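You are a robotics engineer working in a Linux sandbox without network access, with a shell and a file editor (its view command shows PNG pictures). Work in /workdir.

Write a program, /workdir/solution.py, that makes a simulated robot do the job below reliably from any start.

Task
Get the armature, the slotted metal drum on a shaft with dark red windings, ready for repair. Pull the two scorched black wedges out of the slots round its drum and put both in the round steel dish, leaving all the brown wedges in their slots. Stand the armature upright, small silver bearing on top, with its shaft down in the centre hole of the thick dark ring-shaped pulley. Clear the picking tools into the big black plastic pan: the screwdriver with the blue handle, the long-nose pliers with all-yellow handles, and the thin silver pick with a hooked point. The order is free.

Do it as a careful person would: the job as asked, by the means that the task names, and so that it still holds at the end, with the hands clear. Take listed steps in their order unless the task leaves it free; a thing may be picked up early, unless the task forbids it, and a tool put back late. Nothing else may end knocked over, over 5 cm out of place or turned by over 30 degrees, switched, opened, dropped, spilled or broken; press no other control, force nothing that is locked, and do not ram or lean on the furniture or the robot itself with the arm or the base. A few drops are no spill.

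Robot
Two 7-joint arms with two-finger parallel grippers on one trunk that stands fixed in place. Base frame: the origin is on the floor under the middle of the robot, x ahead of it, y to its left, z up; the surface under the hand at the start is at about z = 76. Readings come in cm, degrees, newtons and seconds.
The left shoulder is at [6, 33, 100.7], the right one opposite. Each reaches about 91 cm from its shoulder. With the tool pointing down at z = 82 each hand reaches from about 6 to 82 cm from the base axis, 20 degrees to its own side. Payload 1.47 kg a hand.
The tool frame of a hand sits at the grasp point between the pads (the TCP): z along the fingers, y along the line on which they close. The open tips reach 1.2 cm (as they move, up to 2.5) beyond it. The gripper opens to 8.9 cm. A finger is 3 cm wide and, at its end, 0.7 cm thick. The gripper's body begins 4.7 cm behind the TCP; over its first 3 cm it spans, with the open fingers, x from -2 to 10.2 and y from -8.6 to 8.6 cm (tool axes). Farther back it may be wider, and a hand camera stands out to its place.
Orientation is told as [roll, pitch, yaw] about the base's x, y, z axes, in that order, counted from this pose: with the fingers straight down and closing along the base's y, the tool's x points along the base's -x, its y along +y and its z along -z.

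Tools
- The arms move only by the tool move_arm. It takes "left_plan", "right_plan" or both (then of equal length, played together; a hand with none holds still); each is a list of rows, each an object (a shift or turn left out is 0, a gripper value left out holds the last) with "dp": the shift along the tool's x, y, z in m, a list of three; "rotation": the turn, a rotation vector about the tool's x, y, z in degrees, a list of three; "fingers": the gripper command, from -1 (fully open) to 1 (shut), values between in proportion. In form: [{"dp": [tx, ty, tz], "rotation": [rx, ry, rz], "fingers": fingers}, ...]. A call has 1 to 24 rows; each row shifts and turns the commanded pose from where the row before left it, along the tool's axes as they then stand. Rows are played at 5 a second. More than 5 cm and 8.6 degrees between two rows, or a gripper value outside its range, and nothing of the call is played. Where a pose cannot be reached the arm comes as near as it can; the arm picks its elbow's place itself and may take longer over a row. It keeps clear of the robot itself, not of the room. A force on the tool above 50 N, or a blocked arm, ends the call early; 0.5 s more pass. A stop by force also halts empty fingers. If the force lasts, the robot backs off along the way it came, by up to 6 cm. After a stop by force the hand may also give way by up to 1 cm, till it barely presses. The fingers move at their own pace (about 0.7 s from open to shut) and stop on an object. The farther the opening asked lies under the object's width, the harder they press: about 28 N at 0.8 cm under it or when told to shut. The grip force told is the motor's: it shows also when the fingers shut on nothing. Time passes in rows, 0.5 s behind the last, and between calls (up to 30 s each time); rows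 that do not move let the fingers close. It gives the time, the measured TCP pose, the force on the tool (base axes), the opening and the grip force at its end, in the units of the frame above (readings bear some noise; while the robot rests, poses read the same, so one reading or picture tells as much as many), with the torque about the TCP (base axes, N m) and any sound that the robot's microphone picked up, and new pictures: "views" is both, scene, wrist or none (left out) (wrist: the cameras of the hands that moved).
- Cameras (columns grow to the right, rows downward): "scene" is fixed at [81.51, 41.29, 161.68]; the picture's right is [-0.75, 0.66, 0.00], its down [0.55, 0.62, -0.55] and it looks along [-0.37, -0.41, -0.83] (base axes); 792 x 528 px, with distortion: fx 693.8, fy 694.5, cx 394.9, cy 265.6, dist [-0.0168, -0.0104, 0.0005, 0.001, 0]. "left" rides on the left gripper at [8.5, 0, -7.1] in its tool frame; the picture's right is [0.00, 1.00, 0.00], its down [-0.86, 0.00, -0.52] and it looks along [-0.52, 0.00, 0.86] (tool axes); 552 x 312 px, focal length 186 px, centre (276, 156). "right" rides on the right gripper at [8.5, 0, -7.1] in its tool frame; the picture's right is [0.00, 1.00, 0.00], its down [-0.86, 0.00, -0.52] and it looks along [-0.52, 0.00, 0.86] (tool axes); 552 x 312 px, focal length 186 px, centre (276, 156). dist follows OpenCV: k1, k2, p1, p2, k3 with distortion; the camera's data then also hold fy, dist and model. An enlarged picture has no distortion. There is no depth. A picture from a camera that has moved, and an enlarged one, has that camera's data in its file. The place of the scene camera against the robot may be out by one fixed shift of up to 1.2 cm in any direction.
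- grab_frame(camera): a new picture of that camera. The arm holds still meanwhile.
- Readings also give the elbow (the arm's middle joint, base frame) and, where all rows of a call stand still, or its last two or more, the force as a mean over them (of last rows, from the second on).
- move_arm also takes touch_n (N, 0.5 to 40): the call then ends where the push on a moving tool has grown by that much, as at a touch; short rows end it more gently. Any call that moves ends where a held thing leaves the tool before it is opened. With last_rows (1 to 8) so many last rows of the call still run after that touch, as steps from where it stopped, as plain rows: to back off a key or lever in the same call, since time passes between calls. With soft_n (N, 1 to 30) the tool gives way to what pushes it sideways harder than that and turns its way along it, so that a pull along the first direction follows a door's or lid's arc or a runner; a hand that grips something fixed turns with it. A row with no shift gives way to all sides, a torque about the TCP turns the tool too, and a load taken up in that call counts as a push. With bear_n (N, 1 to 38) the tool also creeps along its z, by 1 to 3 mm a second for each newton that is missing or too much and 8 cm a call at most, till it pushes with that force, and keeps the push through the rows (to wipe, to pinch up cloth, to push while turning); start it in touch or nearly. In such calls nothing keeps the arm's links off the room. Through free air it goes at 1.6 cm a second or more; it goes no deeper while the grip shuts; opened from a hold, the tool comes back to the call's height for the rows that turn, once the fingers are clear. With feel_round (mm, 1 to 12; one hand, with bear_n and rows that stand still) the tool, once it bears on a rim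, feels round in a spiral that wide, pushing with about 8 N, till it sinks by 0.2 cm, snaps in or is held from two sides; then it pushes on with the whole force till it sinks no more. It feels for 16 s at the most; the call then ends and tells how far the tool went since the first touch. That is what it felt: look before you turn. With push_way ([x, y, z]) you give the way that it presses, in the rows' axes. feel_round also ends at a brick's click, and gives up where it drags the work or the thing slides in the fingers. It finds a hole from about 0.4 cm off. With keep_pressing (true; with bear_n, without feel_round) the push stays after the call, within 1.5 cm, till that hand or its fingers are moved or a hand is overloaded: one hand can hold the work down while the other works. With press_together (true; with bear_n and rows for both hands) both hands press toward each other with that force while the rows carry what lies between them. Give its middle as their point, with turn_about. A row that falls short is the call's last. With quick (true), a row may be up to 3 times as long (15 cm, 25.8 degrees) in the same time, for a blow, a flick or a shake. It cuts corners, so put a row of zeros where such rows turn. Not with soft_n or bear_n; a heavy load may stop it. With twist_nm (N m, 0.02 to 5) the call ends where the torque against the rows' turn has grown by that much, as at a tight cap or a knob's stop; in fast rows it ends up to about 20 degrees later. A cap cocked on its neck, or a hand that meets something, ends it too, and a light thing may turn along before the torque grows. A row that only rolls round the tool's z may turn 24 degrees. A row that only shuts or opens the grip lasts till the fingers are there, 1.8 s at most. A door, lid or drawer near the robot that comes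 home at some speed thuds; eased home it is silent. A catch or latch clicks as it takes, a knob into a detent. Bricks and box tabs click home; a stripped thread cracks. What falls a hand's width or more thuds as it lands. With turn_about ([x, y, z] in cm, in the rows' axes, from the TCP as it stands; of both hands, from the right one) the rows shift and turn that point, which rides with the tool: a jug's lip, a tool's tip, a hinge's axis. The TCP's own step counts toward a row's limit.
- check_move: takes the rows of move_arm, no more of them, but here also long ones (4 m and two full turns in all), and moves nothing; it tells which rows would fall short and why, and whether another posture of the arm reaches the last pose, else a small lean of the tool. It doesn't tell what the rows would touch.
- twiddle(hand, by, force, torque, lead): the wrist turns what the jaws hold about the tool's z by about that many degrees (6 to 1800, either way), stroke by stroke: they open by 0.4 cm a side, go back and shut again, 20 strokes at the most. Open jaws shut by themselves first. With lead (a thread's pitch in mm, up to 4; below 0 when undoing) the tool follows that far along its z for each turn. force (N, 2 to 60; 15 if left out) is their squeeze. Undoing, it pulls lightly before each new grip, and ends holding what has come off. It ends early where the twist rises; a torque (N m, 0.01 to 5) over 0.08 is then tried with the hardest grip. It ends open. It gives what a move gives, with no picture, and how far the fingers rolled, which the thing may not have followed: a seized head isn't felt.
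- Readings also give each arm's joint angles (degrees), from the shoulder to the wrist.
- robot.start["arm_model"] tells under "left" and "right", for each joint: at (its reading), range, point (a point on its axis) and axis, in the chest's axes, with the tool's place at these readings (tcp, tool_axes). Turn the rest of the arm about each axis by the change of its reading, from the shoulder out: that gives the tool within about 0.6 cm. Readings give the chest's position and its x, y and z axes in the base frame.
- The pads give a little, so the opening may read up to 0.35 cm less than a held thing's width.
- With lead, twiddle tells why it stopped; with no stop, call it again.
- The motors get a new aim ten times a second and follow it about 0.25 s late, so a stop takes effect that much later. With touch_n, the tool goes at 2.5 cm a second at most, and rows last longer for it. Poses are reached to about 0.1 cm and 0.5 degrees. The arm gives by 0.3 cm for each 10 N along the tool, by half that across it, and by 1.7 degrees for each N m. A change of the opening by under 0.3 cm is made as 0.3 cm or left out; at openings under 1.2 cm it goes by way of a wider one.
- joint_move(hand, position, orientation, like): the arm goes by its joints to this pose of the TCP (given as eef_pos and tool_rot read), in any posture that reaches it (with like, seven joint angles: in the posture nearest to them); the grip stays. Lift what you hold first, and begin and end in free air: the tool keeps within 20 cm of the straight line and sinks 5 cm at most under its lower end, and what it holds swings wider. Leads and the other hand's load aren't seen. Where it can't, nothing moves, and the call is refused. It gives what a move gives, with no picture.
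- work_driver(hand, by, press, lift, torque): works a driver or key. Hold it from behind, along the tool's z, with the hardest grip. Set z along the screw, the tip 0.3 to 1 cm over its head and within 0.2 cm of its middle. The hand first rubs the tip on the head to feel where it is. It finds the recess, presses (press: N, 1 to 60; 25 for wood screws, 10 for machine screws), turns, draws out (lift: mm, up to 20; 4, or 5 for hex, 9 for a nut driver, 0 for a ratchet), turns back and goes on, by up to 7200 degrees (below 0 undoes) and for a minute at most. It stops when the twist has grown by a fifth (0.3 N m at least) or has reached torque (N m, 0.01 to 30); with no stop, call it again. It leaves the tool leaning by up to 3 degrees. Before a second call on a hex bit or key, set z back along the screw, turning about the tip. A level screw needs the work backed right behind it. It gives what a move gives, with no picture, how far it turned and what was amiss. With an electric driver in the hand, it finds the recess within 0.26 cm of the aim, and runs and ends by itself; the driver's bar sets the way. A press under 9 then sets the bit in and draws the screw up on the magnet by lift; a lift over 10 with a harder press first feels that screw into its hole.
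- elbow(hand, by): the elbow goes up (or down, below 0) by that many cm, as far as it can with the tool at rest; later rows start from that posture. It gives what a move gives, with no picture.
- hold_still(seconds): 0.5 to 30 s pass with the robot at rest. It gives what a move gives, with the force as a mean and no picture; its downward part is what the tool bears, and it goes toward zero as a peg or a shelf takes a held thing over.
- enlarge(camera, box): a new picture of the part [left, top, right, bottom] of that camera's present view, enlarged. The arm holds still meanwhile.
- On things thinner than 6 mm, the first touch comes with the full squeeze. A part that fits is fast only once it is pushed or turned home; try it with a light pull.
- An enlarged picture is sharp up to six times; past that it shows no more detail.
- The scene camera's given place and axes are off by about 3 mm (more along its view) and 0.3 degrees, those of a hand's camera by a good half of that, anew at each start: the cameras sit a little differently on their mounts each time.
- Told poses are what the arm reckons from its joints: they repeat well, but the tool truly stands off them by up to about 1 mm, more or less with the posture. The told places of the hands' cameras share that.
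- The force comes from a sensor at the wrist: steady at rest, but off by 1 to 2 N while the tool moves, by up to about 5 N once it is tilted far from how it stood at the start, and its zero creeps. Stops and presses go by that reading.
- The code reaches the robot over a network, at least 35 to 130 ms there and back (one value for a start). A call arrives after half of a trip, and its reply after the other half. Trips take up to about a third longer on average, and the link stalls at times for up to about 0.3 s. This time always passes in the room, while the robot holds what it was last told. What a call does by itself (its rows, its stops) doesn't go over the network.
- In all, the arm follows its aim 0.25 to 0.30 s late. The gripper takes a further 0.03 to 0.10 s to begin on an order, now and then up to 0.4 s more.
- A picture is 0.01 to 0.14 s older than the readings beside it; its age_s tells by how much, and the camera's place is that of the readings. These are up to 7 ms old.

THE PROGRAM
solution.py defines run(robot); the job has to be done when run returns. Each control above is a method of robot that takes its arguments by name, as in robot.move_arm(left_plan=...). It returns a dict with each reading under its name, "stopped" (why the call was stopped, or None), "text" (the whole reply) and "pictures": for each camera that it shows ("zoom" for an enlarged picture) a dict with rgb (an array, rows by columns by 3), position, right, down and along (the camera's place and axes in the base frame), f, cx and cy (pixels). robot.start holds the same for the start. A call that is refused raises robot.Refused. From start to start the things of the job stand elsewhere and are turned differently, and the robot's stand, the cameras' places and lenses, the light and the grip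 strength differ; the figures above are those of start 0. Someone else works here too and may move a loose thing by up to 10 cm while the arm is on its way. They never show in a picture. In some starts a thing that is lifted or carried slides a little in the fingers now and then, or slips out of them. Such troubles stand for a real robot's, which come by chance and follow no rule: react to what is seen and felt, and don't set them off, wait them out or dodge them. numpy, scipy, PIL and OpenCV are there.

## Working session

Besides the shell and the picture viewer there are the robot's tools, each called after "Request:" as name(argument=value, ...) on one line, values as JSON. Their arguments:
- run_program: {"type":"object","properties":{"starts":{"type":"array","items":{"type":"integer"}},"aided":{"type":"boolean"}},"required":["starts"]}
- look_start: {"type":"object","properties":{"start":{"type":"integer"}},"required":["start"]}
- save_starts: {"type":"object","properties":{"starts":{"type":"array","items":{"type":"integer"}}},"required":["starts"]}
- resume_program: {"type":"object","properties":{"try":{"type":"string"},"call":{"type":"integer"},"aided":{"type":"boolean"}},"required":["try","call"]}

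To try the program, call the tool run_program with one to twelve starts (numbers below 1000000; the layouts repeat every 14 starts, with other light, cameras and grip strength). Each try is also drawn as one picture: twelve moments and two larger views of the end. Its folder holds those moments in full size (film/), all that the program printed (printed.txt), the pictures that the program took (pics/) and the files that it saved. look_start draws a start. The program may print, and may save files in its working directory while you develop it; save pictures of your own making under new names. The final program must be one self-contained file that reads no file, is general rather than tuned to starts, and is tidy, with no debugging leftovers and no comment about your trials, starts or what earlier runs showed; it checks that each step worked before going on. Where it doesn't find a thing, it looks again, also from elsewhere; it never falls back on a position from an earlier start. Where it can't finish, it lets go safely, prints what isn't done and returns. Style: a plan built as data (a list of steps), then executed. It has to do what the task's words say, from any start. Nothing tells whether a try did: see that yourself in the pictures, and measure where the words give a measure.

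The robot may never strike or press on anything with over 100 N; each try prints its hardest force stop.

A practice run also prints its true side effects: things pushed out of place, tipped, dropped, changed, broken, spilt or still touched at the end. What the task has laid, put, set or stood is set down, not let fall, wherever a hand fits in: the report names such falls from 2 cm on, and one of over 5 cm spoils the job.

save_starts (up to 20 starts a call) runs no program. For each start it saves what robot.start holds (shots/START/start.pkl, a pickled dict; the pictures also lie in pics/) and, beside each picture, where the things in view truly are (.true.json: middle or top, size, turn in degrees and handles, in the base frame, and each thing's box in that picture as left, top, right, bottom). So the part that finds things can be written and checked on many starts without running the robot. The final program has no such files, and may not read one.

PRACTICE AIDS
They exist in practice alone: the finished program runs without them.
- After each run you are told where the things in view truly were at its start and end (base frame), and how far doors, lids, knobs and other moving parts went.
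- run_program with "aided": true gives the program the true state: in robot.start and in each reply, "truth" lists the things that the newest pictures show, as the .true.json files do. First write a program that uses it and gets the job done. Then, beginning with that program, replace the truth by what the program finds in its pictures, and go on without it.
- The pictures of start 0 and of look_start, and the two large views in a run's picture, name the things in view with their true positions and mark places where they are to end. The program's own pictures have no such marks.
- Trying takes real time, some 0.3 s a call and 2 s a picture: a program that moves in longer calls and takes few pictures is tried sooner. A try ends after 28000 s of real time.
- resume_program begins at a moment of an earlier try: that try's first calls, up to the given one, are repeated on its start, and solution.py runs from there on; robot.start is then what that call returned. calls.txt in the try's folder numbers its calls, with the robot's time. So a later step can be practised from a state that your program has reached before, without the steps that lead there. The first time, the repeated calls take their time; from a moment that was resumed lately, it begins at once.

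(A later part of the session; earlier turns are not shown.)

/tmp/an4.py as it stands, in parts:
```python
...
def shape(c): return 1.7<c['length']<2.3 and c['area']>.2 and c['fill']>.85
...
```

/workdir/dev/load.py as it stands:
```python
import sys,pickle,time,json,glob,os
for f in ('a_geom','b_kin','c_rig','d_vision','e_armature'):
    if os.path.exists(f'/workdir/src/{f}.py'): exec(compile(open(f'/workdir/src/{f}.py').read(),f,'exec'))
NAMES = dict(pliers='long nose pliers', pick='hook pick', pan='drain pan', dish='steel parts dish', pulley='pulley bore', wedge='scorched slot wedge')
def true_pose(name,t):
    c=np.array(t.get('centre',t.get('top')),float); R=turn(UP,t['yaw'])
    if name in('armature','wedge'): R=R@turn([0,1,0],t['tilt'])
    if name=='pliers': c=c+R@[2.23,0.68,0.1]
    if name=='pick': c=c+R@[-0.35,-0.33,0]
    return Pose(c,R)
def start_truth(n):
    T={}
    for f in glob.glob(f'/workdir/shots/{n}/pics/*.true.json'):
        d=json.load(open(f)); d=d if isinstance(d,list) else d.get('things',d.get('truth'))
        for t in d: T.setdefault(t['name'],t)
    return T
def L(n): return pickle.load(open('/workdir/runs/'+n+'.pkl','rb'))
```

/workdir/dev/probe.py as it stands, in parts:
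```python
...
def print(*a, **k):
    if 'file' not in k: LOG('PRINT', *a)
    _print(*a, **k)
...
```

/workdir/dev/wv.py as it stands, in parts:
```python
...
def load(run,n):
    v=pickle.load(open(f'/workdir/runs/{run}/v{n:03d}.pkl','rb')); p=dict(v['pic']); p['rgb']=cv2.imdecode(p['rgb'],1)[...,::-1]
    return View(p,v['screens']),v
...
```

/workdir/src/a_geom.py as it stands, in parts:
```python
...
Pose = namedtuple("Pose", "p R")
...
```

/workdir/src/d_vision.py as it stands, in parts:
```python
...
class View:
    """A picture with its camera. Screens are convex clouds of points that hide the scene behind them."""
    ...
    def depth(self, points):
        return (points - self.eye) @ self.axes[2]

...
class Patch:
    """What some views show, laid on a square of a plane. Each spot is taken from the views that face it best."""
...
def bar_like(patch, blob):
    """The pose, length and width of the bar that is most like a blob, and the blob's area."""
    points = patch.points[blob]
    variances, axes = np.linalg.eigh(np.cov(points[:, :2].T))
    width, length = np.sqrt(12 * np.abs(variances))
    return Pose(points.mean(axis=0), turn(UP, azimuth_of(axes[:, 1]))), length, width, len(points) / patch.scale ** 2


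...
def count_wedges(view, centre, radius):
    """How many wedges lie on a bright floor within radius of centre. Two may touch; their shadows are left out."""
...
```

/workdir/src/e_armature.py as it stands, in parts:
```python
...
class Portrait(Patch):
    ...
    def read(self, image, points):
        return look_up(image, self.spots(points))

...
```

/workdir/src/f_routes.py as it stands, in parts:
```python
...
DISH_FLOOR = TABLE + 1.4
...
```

```bash
cd /workdir; cat src/f_routes.py; cat src/c_rig.py
```

```text
# --------------------------------------------------------------------------- grasps and routes

# Places along a thing to take it by, its widths there, their slack, the extra opening on the way down,
# how high above the bench the finger tips may stop, how far they press into it as they shut, the thing's middle,
# and how far its far end sags if it pivots in the grip. Where a thing flares toward its tail, the raised corners
# of leaning fingers would ride over it. A very thin one is nipped by their low corners, which stand aside by toe.
Grip = namedtuple("Grip", "stations widths slack spread highest press middle sag flaring toe", defaults=((), 0.0))
GRIPS = {
    "screwdriver": Grip((-6.5, -5.0), (2.6, 2.6), 0.45, 1.1, 1.7, -0.05, 0.0, 8.0),
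    "pliers": Grip((-3.2, 1.0, -5.4), (3.95, 1.9, 4.3), 0.6, 1.15, 0.85, 0.1, -2.2, 4.0, flaring=(0, 2)),
    "pick": Grip((1.9, 0.6, 3.4), (0.85, 0.85, 0.85), 0.2, 1.5, 0.85, -0.03, 0.6, 3.0),
    "wedge": Grip((0.0,), (0.3,), 0.22, 1.4, 0.7, 0.4, 0.0, 0.0, toe=0.85),
}
LEAN_COSTS = {0: 0, 10: 1, 18: 3, 28: 7, -15: 6}
MAT = TABLE + 0.5
DISH_FLOOR = TABLE + 1.4
OVER_PULLEY = SEATED + 5.0      # heights of the armature's middle: with its shaft clear of the pulley,
OVER_MAT = SEATED + 2.4         # and clear of the small things on the mat
WEDGES_FACE = -142.0            # the azimuth from which one hand reaches both wedges while the other steadies
CARRY = TABLE + 8.0             # finger tips pass over the rims at this height
FINGER_WIDTH = 3.0
HAND_CORNERS = np.array([(x, s * y, z) for s in (-1, 1) for x, y, z in
                         [(2, 3, -4.7), (2, 7, -4.7), (-2, 3, -4.7), (-2, 7, -4.7), (6, 2, -4.7), (10, 2, -4.7),
                          (1.5, 4, -2), (-1.5, 4, -2)]])
OPEN_TIPS = np.array([(x, s * y, 1.5) for s in (-1, 1) for x in (-1.5, 1.5) for y in (4.4, 5.2)])

Fetch = namedtuple("Fetch", "station way lean yaw")
Stand = namedtuple("Stand", "side slant camera_up tilt yaw")
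Pull = namedtuple("Pull", "tilt skew")


def flat_grasp(name, thing, how):
    """The pose in which the fingers straddle a thing that lies flat, their lowest corners on the mat."""
    grip = GRIPS[name]
    R = leaning(azimuth_of(thing.R[:, 0]) + how.way, how.lean)
    point = at_height(thing.p + grip.stations[how.station] * thing.R[:, 0], MAT)
    aside = 0.4 * FINGER_WIDTH * R[2, 0] + grip.toe * np.sign(how.lean)
    lowest_corner = 0.5 * FINGER_WIDTH * abs(R[2, 0]) * UP + aside * R[:, 0] * [1, 1, 0]
    return Pose(point + lowest_corner - tip_reach(grip.widths[how.station]) * R[:, 2], R)


def turning_point(start, goal, dish):
    """A point between start and the robot from which the way to goal passes wide of the dish, if it can."""
    def room(point):
        return min(13, round(min(flat_distance(point + f * (goal - point), dish.p) for f in np.linspace(0, 1, 9))))

    return max((np.array([min(start[0], goal[0] + ahead), *start[1:]]) for ahead in (12, 16, 20, 24)), key=room)


def flat_carry(name, thing, grasp, berth, yaw, dish):
    """Lift the thing, draw it off the clutter toward the robot and up, then turn it and bring it over its berth."""
    grip, rise = GRIPS[name], (CARRY + tip_reach(0) - grasp.p[2]) * UP
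    lifted, middle = shifted(grasp, rise), thing.p + grip.middle * thing.R[:, 0] + rise
    corner = turning_point(middle, berth.p, dish) + grip.sag * UP
    drawn = shifted(lifted, corner - middle)
    return [lifted, drawn] + swung(drawn, corner, yaw, at_height(berth.p, corner[2]))


def crowding(pose, armature):
    """A cost for a hand whose body comes close to the armature."""
    if armature is None:
        return 0.0
    corners = pose.p + HAND_CORNERS @ pose.R.T
    gap = min(np.linalg.norm(corners - armature.p - s * armature.R[:, 2], axis=1).min() - r
              for s, r in ((0.0, 4.0), (2.8, 1.6), (4.6, 1.2)))
    return 8.0 * max(0.0, 2.5 - gap)


def is_firm(grip, how):
    """Whether the fingers get a firm hold of a thing when they lean in this way."""
    tail_side_raised = how.lean * heading(how.way)[0] < 0
    return not (tail_side_raised and how.station in grip.flaring or grip.toe and not how.lean)


def fetch_routes(rig, name, thing, berths, dish, armature):
    grip, routes = GRIPS[name], []
    hows = map(Fetch._make, itertools.product(range(len(grip.stations)), (0, 180), LEAN_COSTS, [0]))
    for hand, how in itertools.product(SIDE, [how for how in hows if is_firm(grip, how)]):
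        grasp = flat_grasp(name, thing, how)
        hover = shifted(grasp, 6 * UP)
        cost = 3 * how.station + LEAN_COSTS[how.lean] + crowding(grasp, armature)
        for berth in berths:
            for yaw in both_ways(azimuth_of(berth.R[:, 0]) - azimuth_of(thing.R[:, 0])):
                carry = flat_carry(name, thing, grasp, berth, yaw, dish)
                poses = [rig.over(hand, hover), hover, grasp] + carry + [shifted(carry[-1], -(8 + grip.sag) * UP)]
                routes.append(Route(hand, poses, cost + abs(yaw) / 90, how._replace(yaw=round(yaw))))
    return routes


def side_frame(armature, side):
    """The armature's axes, the first pointing to the side that the hand comes from.

    That side is an azimuth where it stands, and an angle from the top where it lies."""
    if stands(armature):
        return frame(armature.R[:, 2], heading(side))
    return frame(armature.R[:, 2], UP) @ turn(UP, side)


def drum_grasp(armature, how):
    """The pose with the fingers on two sides of the drum and the hand slanting off the armature's axis."""
    R = side_frame(armature, how.side) @ turn([0, 1, 0], how.slant)
    tips = armature.p - 0.13 * armature.R[:, 2] - 1.1 * R[:, 2] - 0.4 * R[:, 0]
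    return Pose(tips + tip_reach(2 * DRUM_RADIUS) * R[:, 2], frame(-R[:, 2], R[:, 0] * (-1 if how.camera_up else 1)))


def facing(armature, side):
    """The azimuth to which the hand's side of the armature points once it has been tipped upright."""
    return side if stands(armature) else azimuth_of(-armature.R[:, 2])


def carried(grasp, thing, goal):
    """Where the hand that holds the thing so has to be for the thing to be at goal."""
    Q = goal.R @ thing.R.T
    return Pose(goal.p + Q @ (grasp.p - thing.p), Q @ grasp.R)


def scrapes(pose):
    """Whether the body of the hand comes down among the things on the mat."""
    return (pose.p + HAND_CORNERS @ pose.R.T)[:, 2].min() < TABLE + 2.8 or pose.R[2, 2] > -0.45


def stubbing(grasp, pulley):
    """A cost for open fingers that would come down on the pulley or the mat before they are round the drum."""
    tips = grasp.p + OPEN_TIPS @ grasp.R.T
    ground = np.where(np.linalg.norm((tips - pulley.p)[:, :2], axis=1) < extent("pulley") + 0.3, pulley.p[2], MAT)
    return 25 * max(0.0, np.max(ground - tips[:, 2]))


def drum_grasps(rig, armature, pulley, slants):
    """Routes as far as a grasp on the drum."""
    sides = range(80, 281, 20) if stands(armature) else (0, 15, -15, 25, -25)
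    for hand, side, slant, camera_up in itertools.product(SIDE, sides, slants, (True, False)):
        how = Stand(side, slant, camera_up, 0, 0)
        grasp = drum_grasp(armature, how)
        hover = backed(grasp, 7)
        if not scrapes(grasp):
            cost = stubbing(grasp, pulley) + (abs(side - 180) / 30 if stands(armature) else abs(side) / 8)
            yield Route(hand, [rig.over(hand, hover), hover, grasp], cost, how)


def extended(route, poses, cost, how):
    return Route(route.hand, route.poses + poses, route.cost + cost, how)


def tipping_carry(arm, armature, grasp, pulley, how):
    """Lift the armature, turn it where the arm has room, and hold it at its new tilt just short of the pulley."""
    off = (armature.p - pulley.p) * [1, 1, 0]
    in_front = np.linalg.norm(off) > 11.5 and unit(off)[0] < -0.7
    middle = at_height(armature.p, max(LYING, armature.p[2]) + 2.6 if in_front else OVER_PULLEY)
    lifted = shifted(grasp, middle - armature.p)
    turning = swung(lifted, middle, how.yaw, middle)
    inward = max((arm.drawn_in(pose, 2.0).p - pose.p for pose in turning), key=np.linalg.norm)
    short = (at_height(pulley.p, OVER_MAT) + 12 * unit(off + inward) if in_front
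             else at_height(pulley.p, OVER_PULLEY) + 12 * heading(180))
    goal = Pose(short, turn(UP, facing(armature, how.side) + how.yaw) @ turn([0, 1, 0], -how.tilt))
    tipped = carried(grasp, Pose(armature.p, side_frame(armature, how.side)), goal)
    return [lifted] + [shifted(pose, inward) for pose in [lifted] + turning] + [tipped]


def stand_routes(rig, armature, pulley, wedges):
    """Ways to stand the armature in the pulley, cheapest where its scorched wedges come to face the hands."""
    routes = []
    for route in drum_grasps(rig, armature, pulley, (45, 53, 37, 60)):
        grasp, (side, slant, camera_up, _, _) = route.poses[-1], route.detail
        held = Pose(armature.p, side_frame(armature, side))
        offset = azimuth_of(np.sum(wedges, axis=0) @ held.R) if len(wedges) else 0.0
        for end in WEDGES_FACE - 9 + np.array([0, -8, 8, -18, -30, -45, -60, -80, 20]):
            seated = carried(grasp, held, Pose(at_height(pulley.p, SEATED), turn(UP, end)))
            seating = [shifted(seated, (OVER_PULLEY - SEATED) * UP), seated]
            miss = abs(wrap(end + offset - WEDGES_FACE))
            for yaw in both_ways(end - facing(armature, side)):
                how = route.detail._replace(yaw=round(yaw))
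                carry = tipping_carry(rig.arms[route.hand], armature, grasp, pulley, how)
                cost = 20 * np.tanh(miss / 70) + abs(yaw) / 90 + abs(slant - 45) / 5 + 6 * (not camera_up)
                routes.append(extended(route, carry + seating, cost, how))
    return [route for route in routes if not scrapes(route.poses[-1])]


def turning_carry(armature, grasp, yaw):
    """Turn the armature about its axis, lifted off its seat but with the shaft in the hole."""
    return swung(shifted(grasp, 0.9 * UP), armature.p, yaw, armature.p)


def turning_routes(rig, armature, pulley, out):
    """Ways to turn the seated armature, cheapest where they bring the slot at `out` to face the hands."""
    wanted, routes = wrap(WEDGES_FACE - azimuth_of(out)), []
    for route, share in itertools.product(drum_grasps(rig, armature, pulley, (45, 53, 37)), (1, 0.75, 0.55, 0.35)):
        how = route.detail._replace(yaw=round(share * wanted))
        cost = abs(wanted - how.yaw) / 5 + abs(how.slant - 45) / 5 + 6 * (not how.camera_up)
        routes.append(extended(route, turning_carry(armature, route.poses[-1], how.yaw), cost, how))
    return routes


def righting_routes(rig, armature, pulley):
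    """Ways to lay the armature down in front of the pulley: bearing up, or else at least turned toward the robot."""
    tilts, routes = {RESTING_TILTS[0], round(np.degrees(np.arccos(armature.R[2, 2])))}, []
    grasps = drum_grasps(rig, armature, pulley, range(30, 151, 15))
    for route, tilt, yaw in itertools.product(grasps, tilts, range(-180, 181, 45)):
        grasp, how = route.poses[-1], route.detail._replace(tilt=tilt, yaw=yaw)
        carry = tipping_carry(rig.arms[route.hand], armature, grasp, pulley, how)
        laid = Pose(at_height(carry[-1].p, LYING), carry[-1].R)
        cost = abs(yaw) / 45 + 8 * (2 + grasp.R[2, 2] + laid.R[2, 2])
        if tilt != RESTING_TILTS[0]:
            cost += 15 + 15 * max(0.0, 0.3 - heading(facing(armature, how.side) + yaw)[0])
        routes.append(extended(route, carry + [laid], cost, how))
    return [route for route in routes if not scrapes(route.poses[-1])]


def wedge_grasp(armature, out, how):
    """The pose with the finger tips against the drum's upper edge, on either side of a wedge."""
    R = leaning(azimuth_of(-out) + how.skew, how.tilt)
    edge = armature.p + DRUM_RADIUS * out + DRUM_TOP * armature.R[:, 2]
    return Pose(edge + 0.33 * R[:, 0] - (tip_reach(0) - 0.03) * R[:, 2], R)


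def wedge_carry(grasp, out, berth, release):
    """Draw the wedge up out of its slot and away from the armature, and bring it over its berth."""
    drawn = shifted(grasp, 1.6 * UP)
    return [drawn, shifted(drawn, 5 * out), Pose(at_height(berth, CARRY) - tip_reach(0) * release[:, 2], release)]


def pull_routes(rig, armature, out, berth):
    routes = []
    for hand, tilt, skew, lean in itertools.product(SIDE, (45, 54, 62), (0, -9, 9), (0, 22)):
        how = Pull(tilt, skew)
        grasp = wedge_grasp(armature, out, how)
        hover = backed(grasp, 2)
        outward = azimuth_of(berth - rig.arms[hand].shoulder)
        aside = 0 if lean else 20 * np.sign(wrap(azimuth_of(-out) - outward))
        carry = wedge_carry(grasp, out, berth, leaning(outward + aside, lean))
        viewpoint = shifted(grasp, 11 * out + 4 * UP)
        poses = [rig.over(hand, viewpoint), viewpoint, hover, grasp] + carry + [shifted(carry[-1], -8 * UP)]
        routes.append(Route(hand, poses, (tilt - 45) / 4 + abs(skew) + lean / 10 + 8 * (hand == "left"), how))
    return routes


def bearing_grasp(armature, R):
    """The pose with the lower corners of the fingers on the bearing."""
    upward = R[:, 0] * np.sign(R[2, 0])
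    return Pose(armature.p + 3.7 * armature.R[:, 2] + 1.5 * upward - 2.2 * R[:, 2], R)


def steady_routes(rig, hand, armature, other_heading):
    """Ways to take the standing armature by its bearing, well aside of the other hand."""
    routes = []
    for apart, tilt, camera_up in itertools.product((90, 100, 115), (50, 60, 40), (False, True)):
        R = leaning(other_heading - SIDE[hand] * apart, tilt)
        grasp = bearing_grasp(armature, R if camera_up else rolled(R))
        hover = backed(grasp, 7)
        cost = abs(apart - 100) / 5 + abs(tilt - 50) / 4 + 10 * camera_up
        routes.append(Route(hand, [rig.over(hand, hover), hover, grasp], cost))
    return routes


# --------------------------------------------------------------------------- moving the robot

TABLE = 76.0
CLUTTER_TOP = TABLE + 14.0      # nothing within reach on the bench stands taller
CRUISE = TABLE + 23.0           # TCP height at which a hand may swing about freely

HARDEST_ROUTE = 45.0

Route = namedtuple("Route", "hand poses cost detail", defaults=(0.0, None))


class Rig:
    """The robot, with its latest readings and with moves in the base frame."""

    def __init__(self, robot):
        self.robot = robot
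        self.now = robot.start
        self.arms = {hand: Arm(robot.start, hand) for hand in SIDE}
        self.homes = {hand: self.posture(hand)[0] for hand in SIDE}
        self.refused = {hand: [] for hand in SIDE}      # poses to which no way was found

    def pose(self, hand):
        R = Rotation.from_euler("xyz", self.now[hand + "_tool_rot"], degrees=True).as_matrix()
        return Pose(np.array(self.now[hand + "_eef_pos"], float), R @ TOOL_DOWN)

    def posture(self, hand):
        return np.radians([self.now[hand + "_joint angles"]])

    def opening(self, hand):
        return self.now[hand + "_grip_width"]

    def force(self, hand):
        return np.array(self.now[hand + "_ft_force"], float)

    def call(self, control, **arguments):
        try:
            return getattr(self.robot, control)(**arguments)
        except self.robot.Refused as refusal:
            raise Setback(f"{control} was refused: {refusal}") from None

    def play(self, hand, rows, **options):
        self.now = self.call("move_arm", **{hand + "_plan": rows}, **options)
        return self.now["stopped"]

    def slide(self, hand, poses, step=4.0, swing=8.0, **options):
        """Go straight from pose to pose; gives the reason if the way was cut short."""
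        here, rows = self.pose(hand), []
        for pose in subdivide(here, poses, step, swing):
            rows.append({"dp": ((pose.p - here.p) @ here.R / 100).tolist(),
                         "rotation": turn_between(here.R, pose.R).tolist()})
            here = pose
        for first in range(0, len(rows), 24):
            stopped = self.play(hand, rows[first:first + 24], **options)
            if stopped:
                return stopped
        return None

    def is_gripping(self, hand):
        return self.now[hand + "_finger_force"] > 5

    def is_at(self, hand, pose, within=0.6, turned=3.0):
        here = self.pose(hand)
        return np.linalg.norm(here.p - pose.p) < within and np.linalg.norm(turn_between(here.R, pose.R)) < turned

    def move(self, hand, poses, **options):
        """Like slide, but the last pose has to be reached."""
        stopped = self.slide(hand, poses, **options)
        if not stopped and not self.is_at(hand, poses[-1]):
            stopped = self.slide(hand, poses[-1:], **options)
        if stopped or not self.is_at(hand, poses[-1]):
            raise Setback(f"the {hand} hand did not arrive: {stopped or 'out of reach'}")

    def set_opening(self, hand, opening, **options):
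        row = {"fingers": float(np.clip(1 - 2 * opening / FULL_OPENING, -1, 1))}
        if abs(self.opening(hand) - opening) > 0.1:
            self.play(hand, [row, row], **options)
        return self.opening(hand)

    def rest(self, hand):
        """The steady force on a hand."""
        self.now = self.call("hold_still", seconds=0.5)
        return self.force(hand)

    def best(self, routes):
        """The easiest of the routes, and the posture to begin it in."""
        def weighed(route):
            refusals = sum(distance(pose, route.poses[0]) < 6 for pose in self.refused[route.hand])
            return route._replace(cost=route.cost + min(15, 8 * refusals))

        found, lowest, postures = None, HARDEST_ROUTE, {}
        for route in sorted(map(weighed, routes), key=lambda route: route.cost):
            arm, first = self.arms[route.hand], route.poses[0]
            if route.cost >= lowest - 1 or arm.overreach(route.poses) > 0:
                continue
            key = (route.hand, first.p.tobytes(), first.R.tobytes())
            q = postures[key] = postures[key] if key in postures else arm.postures(first)
            if len(q):
                change = np.abs(q - self.posture(route.hand)).max(axis=1)
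                cost = route.cost + 0.3 * change + arm.follow(q, route.poses, lowest - route.cost)
                if cost.min() < lowest:
                    found, lowest = (route, q[cost.argmin()]), cost.min()
        if found is None:
            raise OutOfReach("no way within reach")
        return found

    def clearance(self, hand, q):
        """The least room that postures leave to the clutter and to the other arm."""
        centres, radii = self.arms[hand].balls(q)
        others, other_radii = self.arms[OTHER[hand]].balls(self.posture(OTHER[hand]))
        gaps = np.linalg.norm(centres[:, :, None] - others[0], axis=3) - radii[:, None] - other_radii
        return min(gaps.min(), (centres[..., 2] - radii).min() - CLUTTER_TOP)

    def swing_to(self, hand, q):
        """Go by the joints to a posture, through another one if the direct way is not clear; gives whether it did."""
        arm, fractions = self.arms[hand], np.linspace(0, 1, 16)[:, None]
        halfway = [(self.posture(hand)[0] + q) / 2 - np.radians([0, lift, 0, 0, 0, 0, 0]) for lift in (15, 35)]
        for way in [[q], [halfway[0], q], [halfway[1], q], [self.homes[hand], q]]:
            start = self.posture(hand)[0]
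            legs = [a + fractions * (b - a) for a, b in zip([start] + way, way)]
            if self.clearance(hand, np.vstack(legs)) < min(0.0, self.clearance(hand, np.array([start, q])) - 0.5):
                continue
            with suppress(Setback):
                for goal in way:
                    tcp, R = (value[0] for value in arm.forward(goal[None])[:2])
                    angles = Rotation.from_matrix(R @ TOOL_DOWN).as_euler("xyz", degrees=True)
                    self.now = self.call("joint_move", hand=hand, position=tcp.tolist(),
                                         orientation=angles.tolist(), like=np.degrees(goal).tolist())
                return True
        return False

    def over(self, hand, pose):
        """A pose at cruising height from which the hand can come down to this one."""
        return self.arms[hand].drawn_in(raised(pose, CRUISE))

    def rise(self, hand):
        here = self.pose(hand)
        if here.p[2] < CRUISE - 1:
            self.slide(hand, [self.over(hand, here)])

    def begin(self, routes, prepare=None):
        """Choose among the routes and bring its empty hand to the first pose, in a posture fit for the rest."""
        for _ in range(4):
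            route, q = self.best(routes)
            hand = route.hand
            if prepare:
                prepare(route)
            self.rise(hand)
            if self.swing_to(hand, q):
                self.move(hand, route.poses[:1])
                return route
            self.refused[hand].append(route.poses[0])
            self.slide(hand, [Pose(self.arms[hand].forward(self.homes[hand][None])[0][0], self.pose(hand).R)])
        raise Setback(f"no clear way for the {hand} arm")

    def make_room(self, route):
        """Park the other hand, unless it is well away from the route."""
        other = OTHER[route.hand]
        y = [pose.p[1] for pose in route.poses + [self.pose(route.hand)]]
        if min(SIDE[other] * (self.pose(other).p[1] - np.array(y))) < 45:
            self.park(other)

    def park(self, hand):
        """Take an empty hand out of the way, to its own side."""
        pose = Pose(np.array([22.0, 62.0 * SIDE[hand], CRUISE + 8]), leaning(60 * SIDE[hand], 0))
        if not self.is_at(hand, pose):
            self.begin([Route(hand, [pose])])
```

```bash
cd /workdir; cat dev/ends.py; cat /tmp/sheet.py; ls runs/048_start223 runs/048_start223/film; ls runs/048_start223/pics | wc -l; sed -n 1,20p runs/048_start223/calls.txt | cut -c1-200
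```

```text
# ends.py RUNPREFIX... -> /tmp/a.png : the last dish and armature close-ups of each try
import sys, glob, cv2, numpy as np
tiles=[]
for d in sorted(sum([glob.glob('runs/%s*'%p) for p in sys.argv[1:]],[])):
    z=sorted(glob.glob(d+'/pics/*_zoom.png'), key=lambda f:int(f.split('/')[-1].split('_')[0]))
    row=[]
    for f in (z[-3], z[-1]):
        im=cv2.imread(f); h,w=im.shape[:2]; im=im[:, (w-h)//2:(w+h)//2]; im=cv2.resize(im,(250,250),interpolation=cv2.INTER_AREA)
        cv2.putText(im,d.split('start')[-1]+' '+f.split('/')[-1][:3],(4,16),0,0.55,(0,255,255),2); row.append(im)
    tiles.append(np.hstack(row))
while len(tiles)%3: tiles.append(np.zeros_like(tiles[0]))
cv2.imwrite('/tmp/a.png',np.vstack([np.hstack(tiles[i:i+3]) for i in range(0,len(tiles),3)]))
import sys,glob,cv2,numpy as np,json
run=sys.argv[1]; lo,hi=int(sys.argv[2]),int(sys.argv[3])
fs=[f for f in sorted(glob.glob(f'/workdir/runs/{run}/pics/*.png')) if lo<=int(f.split('/')[-1].split('_')[0])<=hi]
tiles=[]
for f in fs:
    im=cv2.imread(f); im=cv2.resize(im,(480,272),interpolation=cv2.INTER_AREA)
    cv2.putText(im,f.split('/')[-1],(4,16),0,0.55,(0,255,255),2); tiles.append(im)
while len(tiles)%4: tiles.append(np.zeros_like(tiles[0]))
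cv2.imwrite('/tmp/a.png',np.vstack([np.hstack(tiles[i:i+4]) for i in range(0,len(tiles),4)]))
runs/048_start223:
calls.txt
film
film.png
pics
printed.txt
solution.py

runs/048_start223/film:
00_0s.png
01_38s.png
02_91s.png
03_135s.png
04_222s.png
05_332s.png
06_527s.png
07_727s.png
08_924s.png
09_1096s.png
10_1330s.png
11_1502s.png
542
1 3.5 s joint_move
2 4.3 s move_arm
3 7.9 s joint_move
4 8.7 s move_arm
5 12.9 s joint_move
6 13.7 s move_arm
7 13.7 s grab_frame
8 15.9 s joint_move
9 16.7 s move_arm
10 16.7 s grab_frame
11 21.5 s joint_move
12 22.2 s move_arm
13 22.3 s grab_frame
14 27.4 s joint_move
15 28.2 s move_arm
16 31.6 s joint_move
17 32.4 s move_arm
18 32.5 s grab_frame
19 34.2 s joint_move
20 35.0 s move_arm
```

```bash
cd /workdir; python3 dev/ends.py 048
```

```text
(no output)
```

View /tmp/a.png

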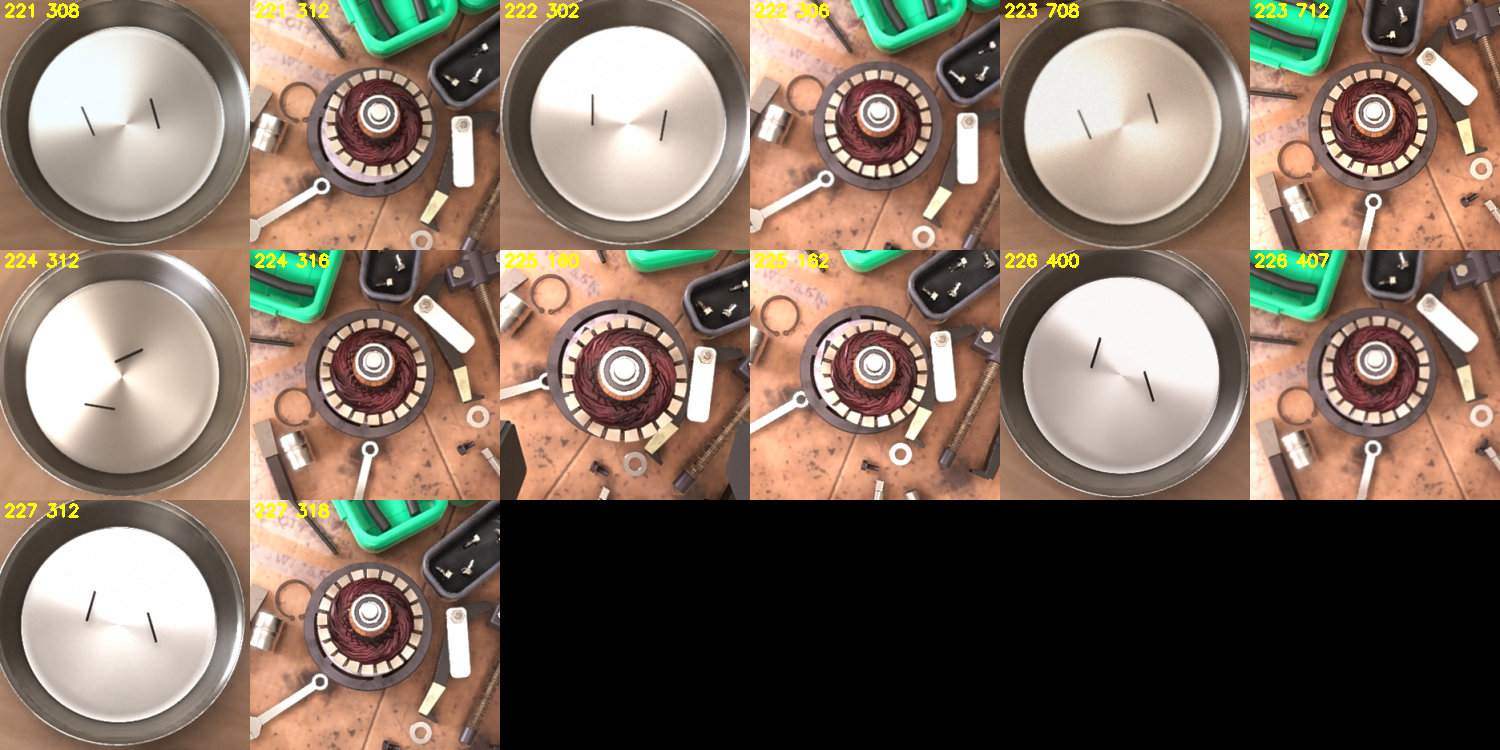

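```bash
cd /workdir; cat dev/wv.py; ls runs/048_start223/pics | tail -12; cat runs/048_start223/pics/708_zoom.json; cat build.sh; cat dev/ed.py
```

```text
exec(open('/workdir/dev/load.py').read())
def load(run,n):
    v=pickle.load(open(f'/workdir/runs/{run}/v{n:03d}.pkl','rb')); p=dict(v['pic']); p['rgb']=cv2.imdecode(p['rgb'],1)[...,::-1]
    return View(p,v['screens']),v
def true_arm(v):
    t=v['truth']['armature']; c=np.array(t['centre'],float)
    b=v['truth'].get('armature bearing')
    ax=unit(np.array(b['centre'])-c) if b and abs(np.linalg.norm(np.array(b['centre'])-c)-4.35)<0.4 else true_pose('armature',t).R[:,2]
    return Pose(c,frame(ax,[1,0.1,0]))
705_zoom.json
705_zoom.png
706_zoom.json
706_zoom.png
707_zoom.json
707_zoom.png
708_zoom.json
708_zoom.png
711_zoom.json
711_zoom.png
712_zoom.json
712_zoom.png
{"position": [38.44, -37.39, 109.99], "right": [-0.1328, -0.9912, -0.0026], "down": [-0.9912, 0.1328, -0.0026], "along": [0.0029, 0.0022, -1.0], "f": 631.4, "cx": 275.2, "cy": 232.8, "age_s": 0.032}#!/bin/sh
# ./build.sh        -> final program;  ./build.sh dev [extra.py] -> with the probe
cd /workdir; cat src/[a-z]_*.py > solution.py
[ "$1" = dev ] && cat dev/probe.py $2 >> solution.py
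python3 -c "import ast;ast.parse(open('solution.py').read())" && wc -l solution.py
def edit(p,*pairs):
    p='/workdir/src/'+p; s=open(p).read()
    for a,b in pairs:
        if isinstance(a,tuple):
            i=s.index(a[0]); j=s.index(a[1],i) if a[1] else len(s); s=s[:i]+b+s[j:]
        else:
            assert a in s,(p,a); s=s.replace(a,b)
    open(p,'w').write(s)
```

View /workdir/runs/048_start223/pics/708_zoom.png

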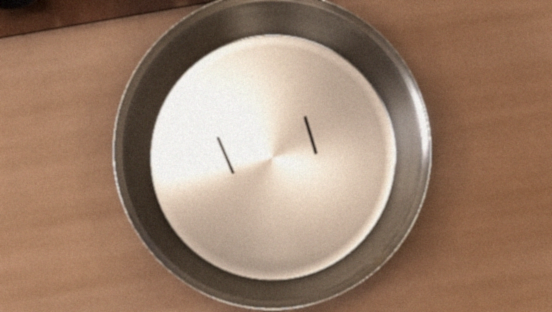

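```bash
cd /workdir; cat dev/load.py; cat > dev/dishset.py <<'EOF'
exec(open('/workdir/dev/load.py').read())
import glob, json
def view_of(f):
    p=json.load(open(f[:-4]+'.json')); p['rgb']=cv2.imread(f)[...,::-1]; return View(p)
if __name__=='__main__':
    out=[]
    for d in sorted(glob.glob('/workdir/runs/0[2-9]*')):
        last=None
        for f in sorted(glob.glob(d+'/pics/*_zoom.json'), key=lambda f:int(f.split('/')[-1].split('_')[0])):
            p=json.load(open(f))
            if p['along'][2]>-0.9: continue
            f=f[:-5]+'.png'
            im=cv2.imread(f)
            if im.shape[1]!=552: continue
            c=im[110:200,230:320].reshape(-1,3).astype(float)
            m=np.median(c,axis=0)
            if m.min()<110 or (m[2]-m[0])>0.3*m[2] or c.std(0).max()>60: continue
            v=view_of(f)
            ray=v.axes.T@np.array([(276-v.centre[0])/v.focal[0],(156-v.centre[1])/v.focal[1],1]); 
            pt=v.eye+ray*(DISH_FLOOR-v.eye[2])/ray[2]
            ppc=v.focal[0]/v.depth(pt)
            if not 17.5<ppc<21.5: continue
            out.append((f,pt))
    pickle.dump(out,open('/workdir/runs/dishset.pkl','wb')); print(len(out))
EOF
python3 dev/dishset.py; cat > /tmp/t.py <<'EOF'
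__name__='x'
exec(open('/workdir/dev/dishset.py').read())
S=pickle.load(open('/workdir/runs/dishset.pkl','rb'))
for f,pt in S:
    if '048_start223/pics/708' in f:
        v=view_of(f); patch=Patch([v],Pose(pt,np.eye(3)),7.4,24)
        light=patch.maps['light']; floor=np.median(light[np.linalg.norm(patch.points-pt,axis=-1)<5.4])
        n,l,st,_=cv2.connectedComponentsWithStats((patch.maps['sooty']>0.5).astype(np.uint8))
        for k in range(1,n):
            b=l==k
            if b.sum()>10:
                pose,L,W,A=bar_like(patch,b); print(np.round(pose.p-pt,1),L,W,A,np.percentile(light[b],15)-floor)
        print(count_wedges(v,pt,5.4))
EOF
python3 /tmp/t.py
```

```text
import sys,pickle,time,json,glob,os
for f in ('a_geom','b_kin','c_rig','d_vision','e_armature'):
    if os.path.exists(f'/workdir/src/{f}.py'): exec(compile(open(f'/workdir/src/{f}.py').read(),f,'exec'))
NAMES = dict(pliers='long nose pliers', pick='hook pick', pan='drain pan', dish='steel parts dish', pulley='pulley bore', wedge='scorched slot wedge')
def true_pose(name,t):
    c=np.array(t.get('centre',t.get('top')),float); R=turn(UP,t['yaw'])
    if name in('armature','wedge'): R=R@turn([0,1,0],t['tilt'])
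    if name=='pliers': c=c+R@[2.23,0.68,0.1]
    if name=='pick': c=c+R@[-0.35,-0.33,0]
    return Pose(c,R)
def start_truth(n):
    T={}
    for f in glob.glob(f'/workdir/shots/{n}/pics/*.true.json'):
        d=json.load(open(f)); d=d if isinstance(d,list) else d.get('things',d.get('truth'))
        for t in d: T.setdefault(t['name'],t)
    return T
def L(n): return pickle.load(open('/workdir/runs/'+n+'.pkl','rb'))Traceback (most recent call last):
  File "/workdir/dev/dishset.py", line 20, in <module>
    pt=v.eye+ray*(DISH_FLOOR-v.eye[2])/ray[2]
                  ^^^^^^^^^^
NameError: name 'DISH_FLOOR' is not defined
Traceback (most recent call last):
  File "/tmp/t.py", line 3, in <module>
    S=pickle.load(open('/workdir/runs/dishset.pkl','rb'))
                  ~~~~^^^^^^^^^^^^^^^^^^^^^^^^^^^^^^^^^^
FileNotFoundError: [Errno 2] No such file or directory: '/workdir/runs/dishset.pkl'
```

```bash
cd /workdir; sed -i "s/'e_armature'):/'e_armature','f_routes','g_eyes'):/" dev/load.py; time python3 dev/dishset.py; python3 /tmp/t.py
```

```text
306
[-3.6 -7.3  0. ] 0.4551260589012765 0.17122676146655688 0.07118055555555555 -0.9688935
[ 2.7 -5.7  0. ] 2.5397770434797726 0.3508674859514187 0.7465277777777778 -1.225203
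[ 4.7 -4.3 -0. ] 1.0623821186896487 0.24001438566382335 0.22569444444444445 -1.3244514
[ 0.9 -1.9 -0. ] 1.917764329016075 0.15918654218544862 0.3090277777777778 -0.9761634
[-6.4  1.5 -0. ] 0.26385640529598064 0.08416853829565346 0.020833333333333332 -1.2321181
[ 6.2  2.1 -0. ] 1.4272426236554896 0.24673049337526182 0.3107638888888889 -1.3536334
[-4.3  4.8 -0. ] 6.333713705127335 0.8914506706496811 1.8333333333333333 -1.4532475
[ 0.3  2.6 -0. ] 1.9390060764369674 0.10680849065449616 0.203125 -0.47271347
1
real	0m36.728s
user	0m25.786s
sys	0m1.025s
```

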